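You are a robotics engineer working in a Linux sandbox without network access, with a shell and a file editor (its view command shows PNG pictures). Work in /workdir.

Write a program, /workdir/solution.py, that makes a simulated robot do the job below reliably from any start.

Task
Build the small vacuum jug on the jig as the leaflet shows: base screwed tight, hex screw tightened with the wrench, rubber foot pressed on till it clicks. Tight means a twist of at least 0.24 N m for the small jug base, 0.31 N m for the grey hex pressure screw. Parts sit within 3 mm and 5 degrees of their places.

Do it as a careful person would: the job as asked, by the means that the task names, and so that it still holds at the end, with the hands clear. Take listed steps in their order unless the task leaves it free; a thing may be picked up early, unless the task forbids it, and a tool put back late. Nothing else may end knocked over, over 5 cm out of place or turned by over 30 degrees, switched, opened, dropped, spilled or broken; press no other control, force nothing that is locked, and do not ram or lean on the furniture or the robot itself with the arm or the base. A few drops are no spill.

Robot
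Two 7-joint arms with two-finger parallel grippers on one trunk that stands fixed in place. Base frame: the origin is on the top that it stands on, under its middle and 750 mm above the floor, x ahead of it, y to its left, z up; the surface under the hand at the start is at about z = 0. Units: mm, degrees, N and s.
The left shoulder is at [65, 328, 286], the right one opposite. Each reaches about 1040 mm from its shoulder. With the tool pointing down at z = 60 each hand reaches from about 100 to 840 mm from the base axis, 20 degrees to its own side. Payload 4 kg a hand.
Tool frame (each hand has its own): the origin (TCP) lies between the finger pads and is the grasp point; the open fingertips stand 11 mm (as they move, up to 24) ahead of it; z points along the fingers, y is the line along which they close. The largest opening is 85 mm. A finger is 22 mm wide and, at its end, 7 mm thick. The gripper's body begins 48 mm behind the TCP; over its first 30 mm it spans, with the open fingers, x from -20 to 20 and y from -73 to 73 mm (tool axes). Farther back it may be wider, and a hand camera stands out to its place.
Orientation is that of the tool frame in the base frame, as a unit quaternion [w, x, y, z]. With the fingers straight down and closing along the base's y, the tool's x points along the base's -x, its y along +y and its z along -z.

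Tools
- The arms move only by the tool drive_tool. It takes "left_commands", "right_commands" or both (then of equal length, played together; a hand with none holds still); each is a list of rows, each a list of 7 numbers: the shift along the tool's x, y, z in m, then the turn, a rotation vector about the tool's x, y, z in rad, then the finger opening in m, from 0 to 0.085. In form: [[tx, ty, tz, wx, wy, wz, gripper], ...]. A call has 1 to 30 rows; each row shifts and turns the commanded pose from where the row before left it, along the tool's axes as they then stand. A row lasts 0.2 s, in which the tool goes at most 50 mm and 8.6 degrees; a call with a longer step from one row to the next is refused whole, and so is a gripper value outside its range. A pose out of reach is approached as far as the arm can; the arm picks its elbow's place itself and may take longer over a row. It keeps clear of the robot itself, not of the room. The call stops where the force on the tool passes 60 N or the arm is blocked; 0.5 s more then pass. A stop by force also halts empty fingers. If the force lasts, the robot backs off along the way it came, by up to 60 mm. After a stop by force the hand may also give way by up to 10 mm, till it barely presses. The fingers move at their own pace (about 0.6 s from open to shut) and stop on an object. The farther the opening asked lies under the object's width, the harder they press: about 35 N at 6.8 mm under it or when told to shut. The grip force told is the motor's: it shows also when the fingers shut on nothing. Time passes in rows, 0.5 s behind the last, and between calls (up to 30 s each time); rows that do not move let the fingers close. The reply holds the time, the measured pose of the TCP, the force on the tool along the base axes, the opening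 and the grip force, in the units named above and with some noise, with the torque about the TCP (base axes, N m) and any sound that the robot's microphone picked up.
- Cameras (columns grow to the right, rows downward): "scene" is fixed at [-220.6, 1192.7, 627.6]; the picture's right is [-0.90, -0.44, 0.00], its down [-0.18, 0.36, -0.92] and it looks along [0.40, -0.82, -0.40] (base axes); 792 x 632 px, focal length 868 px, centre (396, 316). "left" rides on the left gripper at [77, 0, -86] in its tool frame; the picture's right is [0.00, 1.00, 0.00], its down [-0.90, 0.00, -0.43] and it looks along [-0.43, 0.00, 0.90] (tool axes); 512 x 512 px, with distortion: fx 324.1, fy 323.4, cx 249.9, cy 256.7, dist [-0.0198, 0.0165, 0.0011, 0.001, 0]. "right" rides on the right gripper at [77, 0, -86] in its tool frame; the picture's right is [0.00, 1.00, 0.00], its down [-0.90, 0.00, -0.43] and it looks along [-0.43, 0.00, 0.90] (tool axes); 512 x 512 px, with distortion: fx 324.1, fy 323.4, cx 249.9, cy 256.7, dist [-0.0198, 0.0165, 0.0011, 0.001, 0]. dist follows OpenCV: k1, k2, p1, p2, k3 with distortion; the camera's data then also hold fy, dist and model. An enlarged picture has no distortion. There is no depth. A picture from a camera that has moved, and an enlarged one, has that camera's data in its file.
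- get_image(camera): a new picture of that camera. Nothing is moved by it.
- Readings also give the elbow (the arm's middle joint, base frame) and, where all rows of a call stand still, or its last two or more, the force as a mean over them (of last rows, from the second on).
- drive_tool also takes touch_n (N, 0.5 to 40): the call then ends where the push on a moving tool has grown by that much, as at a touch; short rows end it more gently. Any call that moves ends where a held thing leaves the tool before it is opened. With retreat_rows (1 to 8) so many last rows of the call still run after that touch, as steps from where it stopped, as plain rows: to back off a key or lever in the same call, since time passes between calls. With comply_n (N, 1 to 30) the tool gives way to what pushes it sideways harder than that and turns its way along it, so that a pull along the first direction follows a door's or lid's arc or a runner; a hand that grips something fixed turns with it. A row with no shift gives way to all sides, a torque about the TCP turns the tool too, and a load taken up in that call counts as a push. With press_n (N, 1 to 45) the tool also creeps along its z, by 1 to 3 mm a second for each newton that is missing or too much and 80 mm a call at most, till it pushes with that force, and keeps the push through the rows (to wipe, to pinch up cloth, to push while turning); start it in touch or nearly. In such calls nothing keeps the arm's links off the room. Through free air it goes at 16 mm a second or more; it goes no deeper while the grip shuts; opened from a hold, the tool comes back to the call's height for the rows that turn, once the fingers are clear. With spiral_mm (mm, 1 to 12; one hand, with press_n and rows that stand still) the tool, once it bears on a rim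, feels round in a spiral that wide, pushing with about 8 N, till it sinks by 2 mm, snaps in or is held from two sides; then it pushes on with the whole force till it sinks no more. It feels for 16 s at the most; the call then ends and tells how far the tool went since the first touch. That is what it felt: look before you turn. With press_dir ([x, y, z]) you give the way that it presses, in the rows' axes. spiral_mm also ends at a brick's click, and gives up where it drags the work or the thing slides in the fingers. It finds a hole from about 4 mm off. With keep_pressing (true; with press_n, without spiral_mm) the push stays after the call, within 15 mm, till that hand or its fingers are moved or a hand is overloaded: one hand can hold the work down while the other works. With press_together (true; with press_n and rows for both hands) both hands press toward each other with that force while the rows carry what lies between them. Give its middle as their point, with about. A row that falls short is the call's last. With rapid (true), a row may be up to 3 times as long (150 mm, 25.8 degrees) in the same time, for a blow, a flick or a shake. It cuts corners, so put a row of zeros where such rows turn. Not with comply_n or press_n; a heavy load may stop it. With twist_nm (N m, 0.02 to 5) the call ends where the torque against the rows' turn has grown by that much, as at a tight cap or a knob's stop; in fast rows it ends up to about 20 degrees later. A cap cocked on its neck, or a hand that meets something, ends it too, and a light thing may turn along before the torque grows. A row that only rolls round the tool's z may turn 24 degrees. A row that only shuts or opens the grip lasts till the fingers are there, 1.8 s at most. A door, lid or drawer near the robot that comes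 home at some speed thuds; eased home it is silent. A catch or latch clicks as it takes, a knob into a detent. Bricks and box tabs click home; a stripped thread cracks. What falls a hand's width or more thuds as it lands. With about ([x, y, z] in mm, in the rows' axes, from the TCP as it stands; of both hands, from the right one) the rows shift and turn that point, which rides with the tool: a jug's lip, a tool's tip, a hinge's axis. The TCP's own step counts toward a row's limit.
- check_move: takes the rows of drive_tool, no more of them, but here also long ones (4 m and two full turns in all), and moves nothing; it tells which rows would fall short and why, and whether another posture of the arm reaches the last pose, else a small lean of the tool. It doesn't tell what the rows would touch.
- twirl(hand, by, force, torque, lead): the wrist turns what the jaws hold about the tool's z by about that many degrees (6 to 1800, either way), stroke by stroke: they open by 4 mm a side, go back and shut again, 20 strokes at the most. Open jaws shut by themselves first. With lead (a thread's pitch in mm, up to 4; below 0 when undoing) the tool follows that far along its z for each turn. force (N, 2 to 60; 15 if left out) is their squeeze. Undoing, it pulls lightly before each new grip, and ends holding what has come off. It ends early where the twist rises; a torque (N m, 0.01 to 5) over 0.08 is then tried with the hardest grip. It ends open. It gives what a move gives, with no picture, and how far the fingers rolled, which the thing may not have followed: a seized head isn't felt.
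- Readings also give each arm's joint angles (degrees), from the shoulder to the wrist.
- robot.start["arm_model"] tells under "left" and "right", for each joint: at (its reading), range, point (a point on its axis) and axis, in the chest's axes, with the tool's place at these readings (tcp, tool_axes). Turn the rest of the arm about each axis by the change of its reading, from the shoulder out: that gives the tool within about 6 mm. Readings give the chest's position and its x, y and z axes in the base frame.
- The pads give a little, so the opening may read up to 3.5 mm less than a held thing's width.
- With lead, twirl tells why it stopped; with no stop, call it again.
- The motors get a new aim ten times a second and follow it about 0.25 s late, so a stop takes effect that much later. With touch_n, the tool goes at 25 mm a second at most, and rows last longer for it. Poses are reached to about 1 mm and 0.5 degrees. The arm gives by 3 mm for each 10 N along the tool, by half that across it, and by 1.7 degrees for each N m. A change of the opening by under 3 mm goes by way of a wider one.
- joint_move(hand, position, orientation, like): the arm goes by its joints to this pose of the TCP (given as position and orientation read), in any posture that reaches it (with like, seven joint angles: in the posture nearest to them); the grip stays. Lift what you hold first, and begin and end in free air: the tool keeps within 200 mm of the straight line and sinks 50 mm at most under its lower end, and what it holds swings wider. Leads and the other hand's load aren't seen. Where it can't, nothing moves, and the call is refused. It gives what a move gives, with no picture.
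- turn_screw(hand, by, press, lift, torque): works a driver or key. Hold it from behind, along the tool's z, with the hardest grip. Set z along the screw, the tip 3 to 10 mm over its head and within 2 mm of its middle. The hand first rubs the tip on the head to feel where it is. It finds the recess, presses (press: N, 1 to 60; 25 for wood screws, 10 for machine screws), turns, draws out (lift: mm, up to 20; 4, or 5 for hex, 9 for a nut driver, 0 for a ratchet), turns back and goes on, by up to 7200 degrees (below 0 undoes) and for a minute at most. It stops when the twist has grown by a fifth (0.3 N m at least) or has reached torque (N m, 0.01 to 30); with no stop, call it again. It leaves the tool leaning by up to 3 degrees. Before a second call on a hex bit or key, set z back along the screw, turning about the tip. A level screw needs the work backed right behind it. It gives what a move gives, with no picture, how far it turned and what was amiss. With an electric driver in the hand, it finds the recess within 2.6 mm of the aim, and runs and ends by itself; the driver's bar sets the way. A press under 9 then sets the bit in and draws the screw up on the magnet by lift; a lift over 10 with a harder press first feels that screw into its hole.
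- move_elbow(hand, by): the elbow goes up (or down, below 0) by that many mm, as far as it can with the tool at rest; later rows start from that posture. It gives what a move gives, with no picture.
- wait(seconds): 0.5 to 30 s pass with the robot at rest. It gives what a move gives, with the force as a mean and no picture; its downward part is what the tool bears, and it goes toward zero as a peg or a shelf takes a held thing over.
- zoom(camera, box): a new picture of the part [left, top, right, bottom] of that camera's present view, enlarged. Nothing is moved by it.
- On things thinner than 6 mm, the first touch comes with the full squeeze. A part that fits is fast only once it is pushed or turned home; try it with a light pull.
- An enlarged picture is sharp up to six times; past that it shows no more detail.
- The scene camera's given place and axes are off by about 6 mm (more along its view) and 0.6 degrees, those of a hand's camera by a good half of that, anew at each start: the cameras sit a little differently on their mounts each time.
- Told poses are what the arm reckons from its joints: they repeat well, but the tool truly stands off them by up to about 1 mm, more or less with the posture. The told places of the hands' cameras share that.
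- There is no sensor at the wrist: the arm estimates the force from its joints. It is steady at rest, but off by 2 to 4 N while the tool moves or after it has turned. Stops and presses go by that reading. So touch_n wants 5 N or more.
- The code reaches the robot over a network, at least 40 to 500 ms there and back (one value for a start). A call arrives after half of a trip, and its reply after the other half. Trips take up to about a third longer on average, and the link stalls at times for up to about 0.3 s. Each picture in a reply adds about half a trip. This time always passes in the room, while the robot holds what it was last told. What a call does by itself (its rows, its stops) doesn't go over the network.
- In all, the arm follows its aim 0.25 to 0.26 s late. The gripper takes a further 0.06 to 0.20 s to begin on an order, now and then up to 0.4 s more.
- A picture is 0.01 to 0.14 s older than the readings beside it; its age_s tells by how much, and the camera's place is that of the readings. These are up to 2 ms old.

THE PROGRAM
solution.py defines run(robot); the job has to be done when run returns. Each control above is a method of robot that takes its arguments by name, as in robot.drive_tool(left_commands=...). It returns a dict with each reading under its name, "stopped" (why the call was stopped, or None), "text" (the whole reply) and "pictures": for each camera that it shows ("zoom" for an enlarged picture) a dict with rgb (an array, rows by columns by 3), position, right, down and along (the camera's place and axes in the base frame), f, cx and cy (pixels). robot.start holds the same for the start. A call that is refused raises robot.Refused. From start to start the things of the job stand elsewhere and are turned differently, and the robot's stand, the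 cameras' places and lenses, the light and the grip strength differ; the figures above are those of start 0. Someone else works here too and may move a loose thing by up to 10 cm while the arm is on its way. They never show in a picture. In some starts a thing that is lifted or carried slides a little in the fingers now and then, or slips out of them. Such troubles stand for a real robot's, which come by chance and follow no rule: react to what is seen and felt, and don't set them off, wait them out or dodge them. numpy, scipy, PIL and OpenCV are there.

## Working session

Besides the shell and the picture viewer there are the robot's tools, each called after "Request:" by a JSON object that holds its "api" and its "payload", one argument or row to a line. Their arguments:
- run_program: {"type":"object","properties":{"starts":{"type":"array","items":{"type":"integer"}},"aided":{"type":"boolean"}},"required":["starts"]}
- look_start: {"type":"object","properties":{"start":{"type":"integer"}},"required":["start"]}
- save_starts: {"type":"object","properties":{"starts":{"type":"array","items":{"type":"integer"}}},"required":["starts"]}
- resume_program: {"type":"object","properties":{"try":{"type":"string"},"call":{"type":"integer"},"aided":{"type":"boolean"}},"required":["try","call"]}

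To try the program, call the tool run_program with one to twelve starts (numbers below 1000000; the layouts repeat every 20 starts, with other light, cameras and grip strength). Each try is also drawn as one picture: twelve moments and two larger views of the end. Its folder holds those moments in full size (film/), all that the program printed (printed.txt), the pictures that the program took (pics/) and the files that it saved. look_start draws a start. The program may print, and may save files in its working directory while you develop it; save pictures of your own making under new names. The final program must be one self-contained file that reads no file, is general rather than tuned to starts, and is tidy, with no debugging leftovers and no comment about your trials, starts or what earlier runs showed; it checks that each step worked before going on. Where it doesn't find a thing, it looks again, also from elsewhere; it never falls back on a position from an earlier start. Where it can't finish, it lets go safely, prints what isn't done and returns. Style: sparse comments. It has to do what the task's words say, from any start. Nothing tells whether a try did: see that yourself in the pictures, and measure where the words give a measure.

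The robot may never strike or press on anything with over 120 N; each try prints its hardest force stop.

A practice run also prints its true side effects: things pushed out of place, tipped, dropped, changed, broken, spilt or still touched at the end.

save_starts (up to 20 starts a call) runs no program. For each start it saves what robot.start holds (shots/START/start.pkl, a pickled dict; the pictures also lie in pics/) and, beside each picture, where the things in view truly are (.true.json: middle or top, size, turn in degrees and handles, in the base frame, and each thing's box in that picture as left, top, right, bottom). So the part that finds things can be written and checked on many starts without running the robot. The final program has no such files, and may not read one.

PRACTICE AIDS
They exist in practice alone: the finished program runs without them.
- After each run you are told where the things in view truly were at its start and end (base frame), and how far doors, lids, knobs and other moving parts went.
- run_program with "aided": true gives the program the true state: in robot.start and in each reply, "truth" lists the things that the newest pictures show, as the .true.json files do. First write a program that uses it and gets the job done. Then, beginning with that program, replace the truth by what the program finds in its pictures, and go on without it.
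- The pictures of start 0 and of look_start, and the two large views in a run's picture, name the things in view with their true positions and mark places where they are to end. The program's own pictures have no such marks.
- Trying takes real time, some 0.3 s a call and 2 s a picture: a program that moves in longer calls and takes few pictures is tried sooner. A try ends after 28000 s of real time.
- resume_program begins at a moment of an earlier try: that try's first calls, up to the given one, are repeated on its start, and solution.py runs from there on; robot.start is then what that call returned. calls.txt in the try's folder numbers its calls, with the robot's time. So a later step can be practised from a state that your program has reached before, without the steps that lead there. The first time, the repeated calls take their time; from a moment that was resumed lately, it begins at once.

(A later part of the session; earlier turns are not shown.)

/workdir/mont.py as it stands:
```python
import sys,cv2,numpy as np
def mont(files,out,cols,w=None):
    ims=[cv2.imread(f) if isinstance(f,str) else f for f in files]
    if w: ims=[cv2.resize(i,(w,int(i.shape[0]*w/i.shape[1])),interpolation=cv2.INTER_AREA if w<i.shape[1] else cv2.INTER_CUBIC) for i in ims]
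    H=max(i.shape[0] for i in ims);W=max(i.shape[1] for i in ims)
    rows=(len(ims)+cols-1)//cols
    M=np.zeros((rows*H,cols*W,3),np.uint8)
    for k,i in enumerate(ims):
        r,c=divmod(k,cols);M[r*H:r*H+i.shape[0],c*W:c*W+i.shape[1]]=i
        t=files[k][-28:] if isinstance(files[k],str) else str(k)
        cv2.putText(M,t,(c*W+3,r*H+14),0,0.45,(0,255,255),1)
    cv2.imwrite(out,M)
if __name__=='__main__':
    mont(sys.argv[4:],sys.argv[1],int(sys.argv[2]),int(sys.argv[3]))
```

```bash
cd /workdir && sed -n 1,290p src/e_job.py
```

```text
# The job

@dataclass
class Part:
    width: float  # between the pads
    hold: float  # height of the fingertips over its bottom
    height: float
    radius: float
    entry: float  # height of its bottom where it meets the jug
    seat: float  # height of its bottom once it is set down
    slack: float  # if it stops more than this over its seat, it has caught on something
    waist: tuple = None  # the grip once it has fallen over: place on its axis, depth of the fingertips past it, width
    mate: str = None  # the part that it is centred on
    feel: tuple = None  # opening and height at which the fingertips can rest on it
    pitch: float = 0.0
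    thread: float = 0.0  # how far it sinks when screwed home
    tight: float = 0.0  # N m


PARTS = {
    "shell": Part(71.5, 79, 106, 64, 124, 10, 5, (98, 11, 71.5)),
    "ring": Part(42.9, -3, 6, 22, 127, 120.5, 2),
    "liner": Part(56.5, 90, 132, 29, 124, 29, 5, (100, 9, 56.5), feel=(22, 125)),
    "cushion": Part(42.9, 2, 15, 22, 161, 152, 3, (5, 11, 42.9), feel=(8, 15.5)),
    "base": Part(51.5, 55, 75, 36, 167, 112, 2.2, (69, 9, 51.5), "shell", (42, 75.5), pitch=3, thread=6, tight=0.24),
    "screw": Part(27.3, 12.5, 22, 16, 181, 171, 2.2, (16.5, 4, 30.8), "base", (6, 22.5), pitch=2, thread=4.4),
    "wrench": Part(36.2, 32, 72, 35, 192, 175.5, 5, (18, 10, 42.4), "screw", tight=0.31),
    "foot": Part(58, 2, 22, 29, 189, 174, 3, (11, 11, 58), "base", (20, 22.2)),
}
SLIDES = [(depth, 0) for depth in (0, 3, 7, 11, 15)]
SWINGS = [(0, 0)] + [(2, angle) for angle in range(-51, 52, 6)]
WORST_COST = 130
PECKS = lattice(*[np.linspace(-3, 3, 25)] * 2)


@dataclass
class Move:
    cost: float = WORST_COST
    arm: Arm = None
    grip: np.ndarray = None  # the part's pose in the tool
    target: np.ndarray = None


def grasp(name, pose, yaw, lean=0.0):
    """The tool's pose for holding an upright part."""
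    part = PARTS[name]
    slant = np.sin(np.radians(lean))
    hold = max(part.hold, 1.5 - pose[2, 3]) + 11 * abs(slant) * (1 - abs(slant))
    return shift(*placed(pose, [0, 0, hold])) @ pointing(yaw, lean) @ shift(-11 * slant, 0, -fingertip(part.width))


def waist_grasp(name, pose, yaw, lean):
    """The tool's pose for holding a fallen part, with the fingertips short of the end that they point to."""
    station, depth, width = PARTS[name].waist
    across, _, along = pose[:3, 2] @ pointing(yaw, lean)[:3, :3]
    margin = 2.5 + depth * abs(along) + 11 * abs(across)
    station = min(station, PARTS[name].height - margin) if along > 0 else max(station, margin)
    return shift(*placed(pose, [0, 0, station])) @ pointing(yaw, lean) @ shift(z=depth - fingertip(width))


def grasps(name, pose):
    if not upright(pose):
        yaw, step = (heading(pose[:, 2]), 180) if sideways(pose) else (yaw_of(pose) + 90, SHAPES[name].period or 30)
        leans = (-60, -52, -45, -38, -30, -15, 0, 20, 35)
        return [waist_grasp(name, pose, yaw + k, lean) for k in range(0, 360, step) for lean in leans]
    turns = {"shell": [a + b for a in (-90, 90) for b in range(-40, 41, 10)], "screw": range(0, 360, 60),
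             "wrench": (0, 180)}.get(name, range(0, 360, 15))
    leans = (0, 10, 20, -10, -20) if name == "wrench" else (0, 10, 20, 28, 35, -15)
    return [grasp(name, pose, yaw_of(pose) + k, lean) for k in turns for lean in leans]


def body(name, pose):
    return placed(pose, np.vstack(SHAPES[name].solids + SHAPES[name].rims))


def raised(tool, name, pose, gap):
    """The tool lifted till its fingertips are a gap over the part."""
    tips = placed(tool, lattice((-11, 11), [0], [fingertip(PARTS[name].width)]))
    return shift(z=body(name, pose)[:, 2].max() + gap - tips[:, 2].min()) @ tool


class Job:
    def __init__(self, robot):
        self.setbacks = (Trouble, robot.Refused)
        self.arms = [Arm(robot, side) for side in SHOULDERS]
        self.things = {}
        self.sources = defaultdict(list)  # poses on the bench that each part was taken from
        self.doubts = defaultdict(list)  # poses that each thing was last thought to have
        self.blocked = []
        self.clutter = np.zeros((0, 3))
        self.skyline = 135
        self.held = self.grip = None

    def use(self, arm):
        if arm is not self.arm:
            self.arm.park()
        self.arm = arm
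        return arm

    # Finding things

    def survey(self):
        self.things.clear()
        for arm in self.arms:
            arm.unfold()
        sweeps = [self.use(arm).sweep() for arm in self.arms]
        views = sum(sweeps, [])
        if not self.spot("jig", views):
            self.search("jig")
        for arm, sweep in zip(self.arms[::-1], sweeps[::-1]):
            self.measure_jig(self.use(arm), sweep)
        self.clutter = clutter(views)
        for name in ("cushion", "base", "shell", "foot", "screw", "ring", "wrench", "liner"):
            self.spot(name, views, fallen=name == "liner")
        for name in set(self.things) - {"ring"}:
            self.clutter = self.clutter[depth_within(body(name, self.things[name]), self.clutter) < -12]
        for arm in self.arms:
            arm.clutter = self.clutter

    def measure_jig(self, arm, sweep):
        post, views = origin(self.things["jig"]), list(sweep)
        for roll, height, back in ((-110, 300, 30), (-35, 215, 45), (35, 300, 10), (110, 215, 45)):
            arm.travel(shift(*post[:2], height) @ pointing(arm.facing(post) + roll) @ shift(-back), self.skyline, 80)
            views.append(arm.look(post + [0, 0, 30], 105))
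        arm.mount, arm.jig = calibrate(views, self.things["jig"])
        arm.cast = colour_cast(views[-4:], arm.jig)
        for view in sweep:
            view.recolour(arm.cast)
        self.things["jig"] = arm.jig

    def sightings(self, name, views, near, radius, strictness, fallen=True):
        """The poses that a thing may have, best first, within the radius and where nothing else is known to stand."""
        free = (norm((BENCH - near)[:, :2], axis=1) < radius).reshape(len(BENCH_X), -1).astype(np.uint8)
        taken = [placed(pose, solid) for other, pose in self.things.items() for solid in SHAPES[other].solids]
        taken += [point + lattice((-7, 7), (-7, 7), [0]) for point in self.clutter if point[2] > 80]
        for points in taken if radius > 50 else []:
            cells = (points[:, 1::-1] - [BENCH_Y[0], BENCH_X[0]]) / 4
            cv2.fillConvexPoly(free, cv2.convexHull(cells.round().astype(np.int32)), 0)
        found = [(score * 0.8 ** sum(alike(pose, doubted) for doubted in self.doubts[name]), pose)
                 for stance in stances(name) if fallen or upright(stance[0])
                 for score, pose in candidates(views, name, BENCH[free.ravel() > 0], stance)
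                 if score > strictness * SHAPES[name].least]
        return [pose for _, pose in sorted(found, key=lambda pair: -pair[0])]

    def spot(self, name, views, near=(0, 0, 0), radius=np.inf, strictness=1.0, fallen=True):
        for pose in self.sightings(name, views, near, radius, strictness, fallen)[:1]:
            self.things[name] = pose
        return name in self.things

    def forget(self, name):
        self.doubts[name].append(self.things.pop(name))

    def look_around(self, point, radius):
        return self.use(min(self.arms, key=lambda arm: norm(point - arm.shoulder))).look_around(point, radius)

    def outlooks(self, name):
        """Views of where a thing was last, then of the whole bench from ever more places."""
        if self.doubts[name]:
            last = origin(self.doubts[name][-1]) * [1, 1, 0]
            yield self.look_around(last, 500), last, 340
        views = []
        for bearings, distance, height in ((range(-75, 70, 35), 330, 380), (range(-120, 130, 40), 180, 430)):
            for arm in self.arms:
                views += self.use(arm).sweep(bearings, distance=distance, height=height)
            yield views, (0, 0, 0), np.inf

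    def search(self, name):
        """Looks for a thing, and examines what may be it more closely."""
        solids, examined = SHAPES[name].solids, []
        radius = np.ptp(np.vstack(solids), axis=0).max() / 2 + 35
        for count, outlook in enumerate(self.outlooks(name), 1):
            for glimpse in self.sightings(name, *outlook, strictness=0.3):
                middle = placed(glimpse, solids[0]).mean(0)
                if len(examined) < 3 * count and all(norm((middle - other)[:2]) > 25 for other in examined):
                    examined.append(middle)
                    if self.spot(name, self.look_around(middle, radius), middle, 35, strictness=0.7):
                        return
        raise Trouble(f"the {name} is nowhere to be seen")

    def sight(self, name, reach=6, doubt=0, least=0.17):
        """Measures a thing from close by; tells whether it is still where it was thought to be."""
        part, pose = PARTS[name], self.things[name]
        view = self.arm.look(placed(pose, [0, 0, 0.65 * part.height]), max(part.radius, 0.5 * part.height) + 15)
        pose, score = refit([view], name, pose, reach, doubt)
        if score > least:
            self.things[name] = pose
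        return score > least

    def obstacles(self, name):
        points = np.vstack([ROBOT, self.clutter] + [body(other, pose) for other, pose in self.things.items() if other != name])
        points = points[np.argsort(-points[:, 2])]
        return points[np.unique((points[:, :2] / 4).round(), axis=0, return_index=True)[1]]

    # Picking up and carrying

    def cost(self, arm, name, pose, tool, obstacles):
        """How awkward and how tight it is to hold a part at a pose. What a raised part rests on is no obstacle."""
        part = PARTS[name]
        aloft = shift(z=self.skyline + part.hold + 45 - tool[2, 3]) @ tool
        strain = (arm.strain(tool) + arm.strain(aloft)) / 2
        if strain == np.inf:
            return strain
        apart = norm(obstacles[:, :2] - origin(pose)[:2], axis=1)
        near = obstacles[(apart < 400) & (apart > (60 if upright(pose) and pose[2, 3] > 5 else 0))]
        return strain + (max(14 - clearance(tool, min(part.width + 14, WIDE_OPEN), near), 0) / 3) ** 2

    def plan(self, name, pose, targets, obstacles, limit=WORST_COST):
        """The easiest move that takes a part from a pose to one of an arm's targets."""
        picks = []
        for arm, tool in product(self.arms, grasps(name, pose)):
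            failures = sum(arm is other and norm(step_between(tool, tried)) < 25 for other, tried in self.blocked)
            picks.append((self.cost(arm, name, pose, tool, obstacles) + 20 * failures, arm, tool))
        best = Move(limit)
        for cost, arm, tool in sorted(picks, key=lambda pick: pick[0]):
            hand = inv(pose) @ tool
            for target in targets[arm] if cost < best.cost else []:
                total = cost + self.cost(arm, name, target, target @ hand, obstacles)
                if total < best.cost:
                    best = Move(total, arm, inv(hand), target)
        return best

    def free_places(self, obstacles):
        """A few roomy places on the bench within easy reach of each arm."""
        places = lattice(range(160, 570, 20), range(-560, 620, 20))
        room = np.array([norm(obstacles[:, :2] - place, axis=1).min() for place in places])
        for arm, distance in product(self.arms, (300, 380, 460)):
            yield places[(np.minimum(room, 140) - abs(norm(places - arm.shoulder[:2], axis=1) - distance) / 5).argmax()]

    def route(self, name, targets):
        """The next move, and whether it is the last: a part may first go to a free place to be righted or regripped."""
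        pose, obstacles = self.things[name], self.obstacles(name)
        best = direct = self.plan(name, pose, targets, obstacles) if upright(pose) else Move()
        spins = [0] if upright(pose) or sideways(pose) else range(0, 360, SHAPES[name].period or 30)
        handy = []
        for rest, _, _ in stances(name)[:1 if upright(pose) else None]:
            if best.cost < 27:
                break
            spots = [shift(*place) @ turn(z=yaw) @ rest for place in self.free_places(obstacles) for yaw in range(0, 360, 30)]
            handy += [spot @ turn(z=spin) for spot in spots if self.plan(name, spot, targets, obstacles, 20).arm
                      for spin in (spins if sideways(rest) else [0])]
            targets = dict.fromkeys(self.arms, list(handy))
            move = self.plan(name, pose, targets, obstacles, best.cost - 15)
            best = move if move.arm else best
        return best, best is direct

    def pick(self, name, targets):
        """Takes a part from wherever it has got to; returns the target chosen for it."""
        for _ in range(10):
            if name not in self.things:
                self.search(name)
            pose = self.things[name]
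            move, last = self.route(name, targets)
            if move.arm is None:
                self.forget(name)
                raise Trouble(f"the {name} is out of reach")
            tool = pose @ inv(move.grip)
            self.use(move.arm).jaws = WIDE_OPEN
            try:
                self.arm.travel(raised(tool, name, pose, 45), self.skyline, 55)
                if not self.sight(name, least=0.12 if self.doubts[name] else 0.17):
                    self.lose_track(name)
                elif norm(step_between(pose, self.things[name])) < 6:
                    self.take(name, move.grip)
            except Blocked:
                self.blocked.append((self.arm, tool))
                self.lose_track(name)
            if self.held and last:
                return move.target
            if self.held:
                self.set_down(move.target)
        raise Trouble(f"the {name} could not be picked up")

    def lose_track(self, name):
        if not (self.over_jig(self.things[name]) and self.seen_in_place(name)):
            self.forget(name)

    def take(self, name, grip):
        arm, part, pose = self.arm, PARTS[name], self.things[name]
        tool = pose @ inv(grip)
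        width = part.width if upright(pose) else part.waist[2]
        arm.jaws = min(width + 14, WIDE_OPEN)
        arm.reach(tool, [raised(tool, name, pose, 8)], pace=5, touch_n=7)
        arm.close_on(width)
        self.held, self.grip = name, inv(arm.tool) @ pose
        self.grip[1, 3] = 0
        if not self.over_jig(pose):
            self.sources[name].append(pose)
        arm.rise(arm.tool[2, 3] + 25, pace=7)
```

```bash
cd /workdir && sed -n 290,544p src/e_job.py; cat dev/shim.py
```

```text
    def check_grip(self, slips=SLIDES):
        arm, part = self.arm, PARTS[self.held]
        pose = arm.tool @ self.grip
        view = arm.look(placed(pose, [0, 0, 0.65 * part.height]), max(part.radius + 20, 0.45 * part.height))
        self.grip = inv(arm.tool) @ fit_held(view, self.held, pose, arm.tool, slips)[0]

    def carry(self, pose):
        """Brings the held part to a pose, over everything that stands on the bench."""
        goal = pose @ inv(self.grip)
        hang = max(tool[2, 3] - body(self.held, tool @ self.grip)[:, 2].min() for tool in (self.arm.tool, goal))
        self.arm.travel(goal, self.skyline, 25 + max(hang, 30))

    def release(self):
        arm, name = self.arm, self.held
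        self.things[name], self.held = arm.tool @ self.grip, None
        arm.let_go()
        arm.rise(raised(arm.tool, name, self.things[name], 20)[2, 3], pace=15)

    def set_down(self, pose):
        arm, name = self.arm, self.held
        self.carry(shift(z=45) @ pose)
        if upright(pose) and not upright(self.sources[name][-1]) and PARTS[name].height > 50:
            self.check_grip(SWINGS)
            if self.cost(arm, name, pose, pose @ inv(self.grip), self.obstacles(name)) > 50:
                raise Trouble(f"the {name} has swung too far in the fingers")
            arm.reach(shift(z=35) @ pose @ inv(self.grip), spin=4)
        for pace in (2.5, 1):
            arm.drive([shift(z=-12) @ pose @ inv(self.grip)], pace=pace, touch_n=5)
        self.release()
        self.things[name] = pose

    # Work on the jig

    def over_jig(self, pose):
        return norm((origin(pose) - origin(self.things["jig"]))[:2]) < 20

    def seats(self, name, arm):
        """The poses in which an arm may set a part on the jig."""
        period = {"shell": 360, "wrench": 60}.get(name, 20)
        yaw = yaw_of(self.things["screw"] if name == "wrench" else arm.jig)
        return [shift(*origin(arm.jig)[:2], PARTS[name].seat) @ turn(z=yaw + k) for k in range(0, 360, period)]

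    def aim(self, target):
        """Holds the part beside the jug, looks at both and returns the target centred on the mating part."""
        name, part = self.held, PARTS[self.held]
        aside = [0, 0, 0] if part.mate is None else [35, 50, 0] if name == "wrench" else [part.radius + 25, 0, 0]
        aside = placed(turn(z=yaw_of(target @ inv(self.grip))), aside)
        self.carry(shift(*aside[:2], part.entry - part.seat + 30) @ target)
        self.check_grip()
        if part.mate is None or not self.sight(part.mate, 3):
            return target
        spin = wrap(yaw_of(self.things["screw"]) - yaw_of(target), 60) if name == "wrench" else 0
        return nudged(target, [*(origin(self.things[part.mate]) - origin(target))[:2], 0, 0, 0, spin])

    def lower(self, target):
        """Feels the held part down onto its seat, trying the likeliest spot nearby wherever it catches."""
        arm, part = self.arm, PARTS[self.held]
        seated = target @ inv(self.grip)
        gap = (arm.tool @ self.grip)[2, 3] - part.seat - 5
        odds = np.exp(-0.4 * norm(PECKS, axis=1) ** 2)
        arm.reach(shift(z=gap + 5) @ seated, pace=15)
        for _ in range(10):
            goal = shift(*PECKS[odds.argmax()]) @ seated
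            arm.drive([shift(z=gap + 3) @ goal], pace=5)
            if not (gap > 25 and arm.drive([shift(z=20) @ goal], pace=4, touch_n=6)):
                arm.drive([shift(z=0 if self.held == "ring" else -12) @ goal], pace=1.5, touch_n=5)
            *touched, gap = origin(arm.tool @ self.grip) - origin(target)
            if gap < part.slack:
                return True
            odds *= 0.05 + 0.95 * ramp(norm(PECKS - touched, axis=1), 0.4, 1.1)
            arm.drive([shift(z=5) @ arm.tool], pace=5)
        return False

    def hangs_on_post(self, name):
        post = origin(self.arm.jig)
        view = self.arm.look(post + [0, 0, 90], 45)
        return max(refit([view], name, shift(*post[:2], z), 2)[1] for z in range(55, 126, 5)) > 0.21

    def seen_in_place(self, name):
        """Looks down on the jug, from several sides if need be."""
        arm, part, post = self.arm, PARTS[name], origin(self.arm.jig)
        self.things[name] = shift(*post[:2], part.seat) @ turn(z=yaw_of(self.things[name]))
        top = max(self.skyline, part.seat + part.height)
        arm.jaws = WIDE_OPEN
        for roll in (np.clip(arm.polar(arm.tool)[3], -100, 100), 60, -60):
            arm.travel(shift(*post[:2], top + 50) @ pointing(arm.facing(post) + roll) @ shift(-55), top, 50)
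            if name == "ring":
                return not self.hangs_on_post(name)
            if self.sight(name, 3, 30 if SHAPES[name].period else 0, least=0.12):
                return True
        return False

    def feel_height(self, name):
        """Rests the fingertips on a part on the jig and returns the height of its bottom."""
        arm, pose = self.arm, self.things[name]
        opening, rest = PARTS[name].feel
        top = placed(pose, [0, 0, rest + fingertip(opening)])
        tool = shift(*top) @ pointing(arm.facing(top) + np.clip(arm.polar(arm.tool)[3], -100, 100))
        arm.travel(shift(z=25) @ tool, self.skyline, 45)
        arm.set_jaws(opening)
        for _ in range(2):
            if arm.tool[2, 3] > top[2] + 1.5:
                arm.drive([shift(z=-9) @ tool], pace=1.5, touch_n=5)
        return pose[2, 3] + arm.tool[2, 3] - top[2]

    def put_on(self, name):
        part = PARTS[name]
        target = self.pick(name, {arm: self.seats(name, arm) for arm in self.arms})
        try:
            if not any(self.lower(self.aim(target)) for _ in range(2)):
                raise Trouble(f"the {name} does not go into its place")
            self.release()
        except Lost:
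            if not self.over_jig(self.arm.tool @ self.grip):
                raise
            self.release()
        if not self.seen_in_place(name):
            raise Trouble(f"the {name} is not to be seen in its place")
        if part.feel:
            self.things[name][2, 3] = self.feel_height(name)
        if abs(self.things[name][2, 3] - part.seat) > part.slack:
            raise Trouble(f"the {name} does not sit at its height")
        if name != "wrench":
            self.skyline = max(self.skyline, part.seat + part.height)

    def stroke(self, name):
        """Takes a fresh grip and turns a part clockwise; returns the twist that it ended with."""
        arm, part, pose = self.arm, PARTS[name], self.things[name]
        period, yaw = SHAPES[name].period, arm.facing(origin(pose)) + 120
        spare = (yaw - yaw_of(pose)) % period if period else 0
        tool = grasp(name, pose, yaw - spare)
        above = raised(tool, name, pose, 12)
        arm.rise(above[2, 3], pace=20)
        arm.jaws = part.width + 14
        arm.roll_to(tool)
        arm.reach(tool, [above], pace=5, touch_n=7)
        arm.close_on(part.width)
        idle, lean_in = arm.twist, 1.2 if part.pitch else 0
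        angles = np.linspace(0, 240 - spare, int((240 - spare) / 7) + 2)[1:]
        if arm.drive([nudged(tool, [0, 0, -lean_in - part.pitch * angle / 360, 0, 0, -angle]) for angle in angles],
                     twist_nm=0.5):
            # The arm slackens after a stop, so the twist is built up again in small steps.
            for _ in range(18):
                if arm.twist - idle < part.tight + 0.35:
                    arm.drive([arm.tool @ turn(z=2.5)])
        turned = wrap(yaw_of(tool) - yaw_of(arm.tool) - 120) + 120
        self.things[name] = nudged(pose, [0, 0, -part.pitch * turned / 360, 0, 0, -turned])
        self.things[name][2, 3] = max(self.things[name][2, 3], part.seat - part.thread)
        loaded = arm.steady_twist()
        arm.let_go()
        twist = loaded - arm.steady_twist()
        arm.rise(above[2, 3] + 20, pace=20)
        if period and not self.sight(name, 2, period // 2):
            raise Trouble(f"the {name} is out of sight")
        return twist

    def tighten(self, name):
        """Turns till two strokes have ended with enough twist, as a single reading may be too high."""
        firm = 0
        for _ in range(12):
            firm += self.stroke(name) > PARTS[name].tight + 0.07
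            if firm == 2:
                return
        raise Trouble(f"turning the {name} meets too little resistance")

    def check_home(self, name):
        part = PARTS[name]
        self.things[name][2, 3] = part.seat - part.thread
        if self.feel_height(name) > part.seat - part.thread + 2:
            raise Trouble(f"the {name} is tight before it is home")

    # The leaflet's steps

    def screw_base(self):
        self.tighten("base")
        self.check_home("base")

    def remove_wrench(self):
        if "wrench" in self.things and self.over_jig(self.things["wrench"]):
            self.return_wrench()

    def return_wrench(self):
        home = next(filter(upright, self.sources["wrench"]))
        if "wrench" not in self.things or not alike(self.things["wrench"], home):
            self.set_down(self.pick("wrench", dict.fromkeys(self.arms, [home])))
            if not self.sight("wrench"):
                self.forget("wrench")
                raise Trouble("the wrench does not stand in its place")

    def press_foot(self):
        arm = self.arm
        for force in (20, 35):
            self.feel_height("foot")
            arm.drive([arm.tool] * 8, press_n=force)
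            arm.rise(arm.tool[2, 3] + 25, pace=10)
            if "snap" in arm.heard:
                return
        raise Trouble("the foot does not click")

    def steps(self):
        return [("finding the jig", self.survey),
                ("shell on the jig", partial(self.put_on, "shell")),
                ("seal ring in the shell", partial(self.put_on, "ring")),
                ("liner in the shell", partial(self.put_on, "liner")),
                ("cushion on the liner", partial(self.put_on, "cushion")),
                ("base on the shell", partial(self.put_on, "base")),
                ("base screwed tight", self.screw_base),
                ("screw in the base", partial(self.put_on, "screw")),
                ("screw started", partial(self.stroke, "screw")),
                ("wrench on the screw", partial(self.put_on, "wrench")),
                ("screw tightened", partial(self.tighten, "wrench")),
                ("wrench off the screw", self.remove_wrench),
                ("screw checked", partial(self.check_home, "screw")),
                ("foot on the base", partial(self.put_on, "foot")),
                ("foot pressed home", self.press_foot),
                ("wrench put back", self.return_wrench)]

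    def free_hand(self):
        """Puts a held part back; it is looked for afresh, like a lost one."""
        name = self.held
        if name and self.arm.load_width:
            with suppress(Lost):
                self.set_down(self.sources[name][-1])
        if self.held:
            self.release()
        if name:
            self.forget(name)

    def insist(self, step):
        for _ in range(3):
            try:
                return step()
            except self.setbacks as setback:
                print(f"Trying again: {setback}.")
                self.free_hand()
        return step()

    def build(self):
        steps = self.steps()
        try:
            while steps:
                self.insist(steps[0][1])
                steps.pop(0)
            print("The jug is built.")
        except self.setbacks as setback:
            print(f"Stopped: {setback}. Not done: {', '.join(label for label, _ in steps)}.")
        with suppress(*self.setbacks):
            self.free_hand()
        with suppress(*self.setbacks):
            self.arm.park()


def run(robot):
    Job(robot).build()


# ---- dev shim
import pickle as _pk, json as _js, traceback as _tb, time as _tm
np.set_printoptions(suppress=True,precision=1,linewidth=200,floatmode='fixed')
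_N={'small jug shell':'shell','small seal ring':'ring','small glass liner':'liner','red rubber cushion':'cushion','small jug base':'base','grey hex pressure screw':'screw','grey rubber foot':'foot','bench socket wrench':'wrench'}
class _G: elbow=999;tw=[];strokes=[];pecks={};rel={};pos={};T={};T0={};log=[];zooms=0;recs=[];calls=0;t=0;depth=0;job=None;last=None;notes=[]
def _log(*a): _G.log.append(f"[{_G.calls} {_G.t:.0f}s] "+' '*_G.depth+' '.join(str(x) for x in a))
def _true(n):
    t=_G.T.get(n)
    return f"T{n[:3]}{[int(c) for c in t['centre']]} y{t['yaw']:.0f} t{t['tilt']} z{t['foot_top_z'][0]:.0f}" if t else ''
def _p(T): return f"{origin(T)} y{yaw_of(T):.1f} t{tilt_of(T):.0f}"
class _Robot:
    def __init__(s,r): s.r=r;s.start=r.start;s.Refused=r.Refused;s.see(r.start)
    def see(s,rep):
        if 'truth' in rep:
            for t in (rep['truth']['things'] if isinstance(rep['truth'],dict) else rep['truth']):
                _G.T[_N.get(t['name'],t['name'])]=t;_G.T0.setdefault(t['name'],t)
        _G.t=rep.get('time',_G.t)
        j=_G.job
        if 'truth' in rep and j:
            for t in (rep['truth']['things'] if isinstance(rep['truth'],dict) else rep['truth']):
                n=_N.get(t['name'],t['name']);c=np.array(t['centre'],float)
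                if n==j.held:
                    if j.arm.side+'_position' in rep:
                        T=shift(*rep[j.arm.side+'_position']);T[:3,:3]=Rotation.from_quat(np.roll(rep[j.arm.side+'_orientation'],-1)).as_matrix()
                        rel=np.r_[placed(inv(T),c),t['tilt']]
                        if n in _G.rel and norm((rel-_G.rel[n])[:3])>2.4:_log('SLIDE',n,rel-_G.rel[n],'tool',origin(T));_G.notes.append(f'slide {n} {(rel-_G.rel[n]).round().astype(int)}');_G.rel[n]=rel
                        _G.rel.setdefault(n,rel)
                    _G.pos.pop(n,None)
                else:
                    _G.rel.pop(n,None)
                    if n in _G.pos and norm(c-_G.pos[n])>4 and c[2]<75 and not j.arm.load_width:_log('MOVED',n,c-_G.pos[n],_true(n),'tool',origin(j.arm.tool));_G.notes.append(f'moved {n} {norm(c-_G.pos[n]):.0f}')
                    _G.pos[n]=c
    def __getattr__(s,n):
        def f(**k):
            _G.calls+=1
            rep=getattr(s.r,n)(**k);s.see(rep);_G.zooms+=n=='zoom'
            known=('position','orientation','wrist_force','moment','opening','grip_force','joint angles','elbow','chest','time:','joints allow','mean force','stops so far')
            if n=='wait':_G.tw.append(rep[_G.job.arm.side+'_moment'][2])
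            if n!='zoom':
                _G.last=rep;_G.elbow=min([_G.elbow]+[rep[h+'_elbow'][2] for h in ('left','right') if h+'_elbow' in rep])
                ex=[l.split('; the commanded')[0][:200].replace('the force on the tool changed by as much as was asked','touch').replace('the torque grew by the amount asked','twist').replace('stopped in row ','r').replace(' (left hand)','').replace(' (right hand)','') for l in rep['text'].split('\n') if not any(q in l.split(':')[0]+':' for q in known)]
                if ex and _G.job:
                    h=_G.job.arm.side;_log('!',ex,rep[h+'_position'],'F',rep[h+'_wrist_force'],'Mz',rep[h+'_moment'][2],'op',rep[h+'_opening'],_true(_G.job.held))
            return rep
        return f
def _wrap(cls,name,after=None):
    f=getattr(cls,name)
    def g(s,*a,**k):
        _G.depth+=1
        try: r=f(s,*a,**k)
        except Trouble as e: _G.depth-=1;_log('EXC',name,a[:1] if a and isinstance(a[0],str) else '',repr(e));raise
        _G.depth-=1
        if after: after(s,r,*a,**k)
        return r
    setattr(cls,name,g)
def _rec(kind,s,n,before,after): _G.recs.append(dict(kind=kind,name=n,zoom=_G.zooms-1,mount=s.arm.mount,opening=s.arm.opening,side=s.arm.side,tool=s.arm.tool,before=before,after=after,true=_G.T.get(n)))
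_em=edge_match
def edge_match(*a):
    r=_em(*a);_G.fit=r;return r
_sight=Job.sight
def _s(s,n,*a,**k):
    b=s.things[n].copy();r=_sight(s,n,*a,**k);_rec('sight',s,n,b,_G.fit);_log('sight',n,r,f'{_G.fit[1]:.2f}',_p(_G.fit[0]),'d',step_between(b,_G.fit[0])[[0,1,2,5]],_true(n),'z#',_G.zooms-1);return r
Job.sight=_s
_cg=Job.check_grip
def _c(s,*a,**k):
    n=s.held;b=s.arm.tool@s.grip;_G.fits=[];r=_cg(s,*a,**k);_rec('hand',s,n,b,(s.arm.tool@s.grip,max(q[1] for q in _G.fits)));R=turn(z=-yaw_of(s.arm.tool))[:3,:3]
    f=lambda p:np.r_[R@step_between(b,p)[:3],(R@step_between(b,p)[3:])[1:]]
    _log('inhand',n,_p(b),[int(100*q[1]) for q in _G.fits],'used',f(s.arm.tool@s.grip),_true(n),'z#',_G.zooms-1);return r
_ft=fit;_G.fits=[]
def fit(*a):
    r=_ft(*a);_G.fits.append(r);return r
Job.check_grip=_c
_wrap(Job,'measure_jig',lambda s,r,a,*b:_log('jig',a.side,_p(a.jig),a.mount.round(2).tolist()))
_lk=Arm.look
def _l(s,*a):
    v=_lk(s,*a);v.rec=dict(zoom=_G.zooms-1,mount=s.mount,tool=s.tool,opening=s.opening,side=s.side);return v
Arm.look=_l
_sp=Job.sightings;_G.spots=[]
def _spot(s,n,views,near,radius,strictness,fallen=True):
    _G.cand=[];th={q:p.copy() for q,p in s.things.items()};r=_sp(s,n,views,near,radius,strictness,fallen)
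    _G.spots.append(dict(name=n,views=[v.rec for v in views],a=(near,radius) if strictness<1 else (),k=dict(strictness=strictness,fallen=fallen),things=th,clutter=s.clutter,doubts=list(s.doubts[n]),true=_G.T.get(n),found=r[0] if r else None))
    _log('spot',n,radius,_p(r[0]) if r else None,[f'{100*c[0]:.0f}t{tilt_of(c[1]):.0f}' for c in _G.cand[:4]],_true(n),'#',len(_G.spots)-1);return r
Job.sightings=_spot
_wrap(Job,'plan',lambda s,r,n,p,*a:p is s.things[n] and (_log('plan',n,f'{r.cost:.1f}',r.arm.side,'pick',r.arm.polar(s.things[n]@inv(r.grip)),'place',r.arm.polar(r.target@inv(r.grip)),_p(r.target)) if r.arm else _log('plan',n,None)))
_wrap(Job,'route',lambda s,r,n,*a:r[1] or _G.notes.append(f'via {n} {tilt_of(s.things[n]):.0f}>{tilt_of(r[0].target):.0f}'))
_wrap(Job,'set_down',lambda s,r,p:_log('set',_p(p),[_true(n) for n in s.things if s.things[n] is p]))
_wrap(Job,'take',lambda s,r,n,*a:_log('took',n,'op',s.arm.opening,np.array(s.arm.joints).round().astype(int),_true(n)))
_wrap(Job,'free_hand',lambda s,r:_log('freed'))
_wrap(Job,'pick',lambda s,r,n,*a,**k:_log('picked',n,'op',s.arm.opening,'gf',_G.last[s.arm.side+'_grip_force'],np.array(s.arm.joints).round().astype(int)))
_wrap(Job,'lower',lambda s,r,t,*a,**k:_log('lowered',s.held,r,origin(s.arm.tool@s.grip)-origin(t),_true(s.held)))
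_wrap(Job,'stroke',lambda s,r,n,*a,**k:_G.strokes.append(n[0]+str(int(100*r))) or _log('stroke',n,np.round(r,2).tolist(),_G.tw[-6:],_true(n),_true('screw') if n=='wrench' else ''))
_wrap(Job,'feel_height',lambda s,r,n,*a:_log('top',n,round(r,1),_true(n)))
_wrap(Job,'search',lambda s,r,n,*a:_G.notes.append('search '+n))
for _n in ('reach','close_on','drive'): _wrap(Arm,_n)
_cd=candidates
def candidates(*a):
    c=list(_cd(*a));_G.cand=sorted(_G.cand+c,key=lambda p:-p[0]);return c
_ji=Job.__init__
def _init(s,r): _ji(s,r);_G.job=s
Job.__init__=_init
_run=run
def run(robot):
    t0=_tm.process_time()
    try: _run(_Robot(robot))
    except Exception: _log(_tb.format_exc());print(_tb.format_exc()[-400:])
    open('log.txt','w').write('\n'.join(_G.log)+'\n');_pk.dump(_G.recs,open('recs.pkl','wb'));_pk.dump(_G.spots,open('spots.pkl','wb'))
    if _G.T0:_js.dump(_G.T0,open('truth.json','w'))
    _js.dump([a.mount.tolist() for a in _G.job.arms],open('mounts.json','w'))
    print('elbow',int(_G.elbow),'cpu',round(_tm.process_time()-t0),_G.notes,*_G.strokes)
```

```bash
cd /workdir; ls dev runs; cat dev/h.py dev/ed.py; cat dev/mock.py
```

```text
dev:
ba.py
e1.py
e2.py
e3.py
e4.py
e5.py
e6.py
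e_drop.py
e_drop2.py
ed.py
h.py
lib0.py
meas.py
mock.py
shim.py
show.py
show2.py
sol_021.py
sol_022.py
sol_024_final.py
t_cal.py
t_det.py
t_drop.py
t_drop2.py
t_hand.py
t_mounts.py
t_plan.py
t_sight.py
t_spot.py
t_spot2.py
tune.py
util.py
vis0.py

runs:
002_start0
003_start1
005_start1
006_start1
007_start1
008_start1
009_start1
010_start1
011_start1
012_start1
013_start1
014_start1
015_start1
016_start0
016_start18
017_start13
017_start17
017_start19
017_start2
017_start20
017_start3
017_start4
017_start5
017_start6
017_start7
017_start8
017_start9
018_start2
018_start9
019_start20
019_start22
019_start23
019_start24
019_start29
019_start37
020_start20
020_start21
020_start25
020_start37
021_start20
021_start21
021_start25
021_start37
022_start26
022_start27
022_start28
022_start30
022_start31
022_start32
022_start38
022_start39
023_start2
023_start3
023_start6
023_start7
023_start8
024_start100
024_start114
025_start2
025_start3
025_start6
025_start7
import os;os.environ["OPENBLAS_NUM_THREADS"]="1";import cv2;cv2.setNumThreads(1)
import sys,glob,time,os;sys.path.insert(0,'/workdir/dev');sys.path.insert(0,'/workdir')
from util import load,truths,SH
from mont import mont
import json,pickle
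exec(''.join(open(f).read() for f in sorted(glob.glob('/workdir/src/*.py'))))
np.set_printoptions(suppress=True,precision=2,linewidth=170)
CAM=shift(77,0,-86);CAM[:3,:3]=np.array([[0,1,0],[-.9025,0,-.4307],[-.4307,0,.9025]]).T
def view(f,mount=np.zeros(6),opening=85,cast=np.zeros(3)):
    p=load(f);T=shift(*p['position']);T[:3,:3]=np.c_[p['right'],p['down'],p['along']]
    return View(p,mount,cast,T@inv(CAM),opening)
def draw(v,name=None,pose=None,img=None,col=(0,255,255)):
    if img is None: img=(np.power(v.rgb[:,:,::-1]/255.,.6)*255*(0.75+0.25*v.clear[...,None])).astype(np.uint8).copy()
    if name:
        for u in v.outline(SHAPES[name] if isinstance(name,str) else name,pose)[1]: cv2.circle(img,tuple(int(round(k*16)) for k in u),8,col,-1,cv2.LINE_AA,4)
    return img
def tpose(n,t):
    if n=='liner' and t[3]: return shift(t[0],t[1])@turn(z=-86)@stances('liner')[1][0]
    return shift(t[0],t[1],34 if n=='ring' else 0)@turn(z=t[2]+(90 if n=='shell' else 0))
@cache
def casts(d):
    M=np.array(json.load(open(d+'/mounts.json')));fs=sorted(glob.glob(d+'/pics/*zoom.png'),key=lambda f:int(os.path.basename(f).split('_')[0]))
    return [colour_cast([view(f,M[a]) for f in fs[12-4*a:16-4*a]],tpose('jig',truths(d)['jig'])) for a in (0,1)]
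def survey(d):
    M=np.array(json.load(open(d+'/mounts.json')))
    return [view(f,M[i//4],85,casts(d)[i//4]) for i,f in enumerate(sorted(glob.glob(d+'/pics/*zoom.png'),key=lambda f:int(os.path.basename(f).split('_')[0]))[:8])]
def recs(d):
    fs=sorted(glob.glob(d+'/pics/*zoom.png'),key=lambda f:int(os.path.basename(f).split('_')[0]));R=pickle.load(open(d+'/recs.pkl','rb'))
    for r in R:r['file']=fs[r['zoom']];r['dir']=d
    return R
def rview(r): return View(load(r['file']),r['mount'],casts(r['dir'])[r['side']=='right'],r['tool'],r['opening'])
def rdraw(r,pose=None):
    v=rview(r);im=draw(v,r['name'],r['after'][0] if pose is None else pose);cv2.putText(im,f"{r['dir'].split('start')[-1]} {r['kind']} {r['zoom']} {r['after'][1]:.2f}",(40,24),0,.8,(255,255,255),2);return im
def sub(f,a,b):
    f={'G':'src/a_geo.py','S':'src/b_shapes.py','V':'src/c_vision.py','A':'src/d_arm.py','J':'src/e_job.py','H':'dev/shim.py'}.get(f,f)
    s=open('/workdir/'+f).read(); assert s.count(a)==1,(f,s.count(a),a); open('/workdir/'+f,'w').write(s.replace(a,b))
def func(f,name,new):
    """replace a def (function or method) by name"""
    import re
    f='/workdir/'+{'G':'src/a_geo.py','S':'src/b_shapes.py','V':'src/c_vision.py','A':'src/d_arm.py','J':'src/e_job.py'}[f]
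    L=open(f).read().split('\n');i,=[k for k,l in enumerate(L) if re.match(r'\s*def '+name+r'\(',l)]
    ind=len(L[i])-len(L[i].lstrip());j=i+1
    while j<len(L) and (not L[j].strip() or len(L[j])-len(L[j].lstrip())>ind):j+=1
    while not L[j-1].strip():j-=1
    if not new.strip():
        while not L[j].strip():j+=1
        L[i:j]=[]
    else: L[i:j]=new.strip('\n').split('\n')
    open(f,'w').write('\n'.join(L))
# kinematic smoke test: python3 dev/mock.py RUN_DIR [fault probability]
exec(open('/workdir/dev/h.py').read())
import random
d=sys.argv[1];P=float(sys.argv[2]) if len(sys.argv)>2 else 0;random.seed(int(sys.argv[3]) if len(sys.argv)>3 else 0)
FALL=eval(sys.argv[4]) if len(sys.argv)>4 else {}
T=truths(d);S=pickle.load(open('/workdir/shots/0/start.pkl','rb'));VS=survey(d);print('cal',calibrate(VS[:4],tpose('jig',T['jig']))[0]);VS=survey(d)
class R:
    class Refused(Exception):pass
    start=S;n=0
    def __init__(s):
        s.T={};s.op={'left':85,'right':85};s.tw=0
        for h in s.op:s.T[h]=shift(*S[h+'_position'])@pointing(0)@turn(z=0);s.T[h][:3,:3]=Rotation.from_quat(np.roll(S[h+'_orientation'],-1)).as_matrix()
    def rep(s,stop=None,text=''):
        s.n+=1;r={'stopped':stop,'text':text}
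        for h in s.op:r.update({h+'_position':origin(s.T[h]).tolist(),h+'_orientation':np.roll(Rotation.from_matrix(s.T[h][:3,:3]).as_quat(),1),h+'_opening':s.op[h],h+'_moment':[0,0,s.tw],h+'_joint angles':[0]*7,h+'_wrist_force':[0,0,0],h+'_grip_force':30})
        return r
    def wait(s,seconds):return s.rep()
    def joint_move(s,hand,position,orientation,like):
        s.T[hand]=shift(*position);s.T[hand][:3,:3]=Rotation.from_quat(np.roll(orientation,-1)).as_matrix();return s.rep()
    def drive_tool(s,touch_n=None,twist_nm=None,press_n=None,**k):
        (key,rows),=k.items();h=key.split('_')[0];assert 0<len(rows)<=30
        import inspect;st=[f.function for f in inspect.stack(0)[1:4]]
        for r in rows:
            assert norm(r[:3])<=.05 and (norm(r[3:6])<=np.radians(8.6) or norm(r[:5])<1e-6 and abs(r[5])<np.radians(24)) and 0<=r[6]<=.085,r
            s.T[h]=s.T[h]@shift(*np.array(r[:3])*1000)@turn(*np.degrees(r[3:6]))
            if 'close_on' in st:s.op[h]=r[6]*1000+(10 if random.random()>P else 0)
            elif not (job.arm.side==h and job.arm.load_width):s.op[h]=r[6]*1000;s.tw=0
            if job.held and random.random()<P/100:s.op[h]-=10;print('  inject loss',job.held);return s.rep('left')
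            if touch_n and 'lower' in st and (s.T[h]@job.grip)[2,3]<PARTS[job.held].seat:return s.rep('touch')
            if touch_n and 'feel_height' in st and r is rows[-7]:return s.rep('touch')
        if twist_nm and random.random()<.5:s.tw=.7;return s.rep('twist')
        return s.rep(text='heard: snap' if press_n else '')
Arm.look=lambda s,*a:VS[0]
def candidates(v,n,p,*a):return [(.5,tpose(n,T[n]) if n not in FALL else shift(*T[n][:2])@turn(z=random.uniform(0,360))@stances(n)[FALL[n]][0])] if random.random()>P else []
def calibrate(v,j):return np.zeros(6),j
def refit(v,n,p,*a):return p,(.1 if n=='ring' and p[2,3]>50 or random.random()<P else .3)
def fit_held(v,s,p,*sp):return (job.arm.tool@job.grip),.3
_cl=clutter(VS)
def clutter(v):return _cl
_rt=Job.route
def route(s,n,t):
    t0=time.time();m,l=_rt(s,n,t)
    if not l or not m.arm:print('  route',n,f'{tilt_of(s.things[n]):.0f}>',m.arm and f'{tilt_of(m.target):.0f} {m.cost:.0f} {m.arm.side} {m.arm.polar(s.things[n]@inv(m.grip)).round()} {m.arm.polar(m.target@inv(m.grip)).round()}',f'{time.time()-t0:.0f}s')
    return m,l
Job.route=route
r=R();job=Job(r);t=time.time();job.build();print(r.n,'calls',round(time.time()-t),'s')
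```

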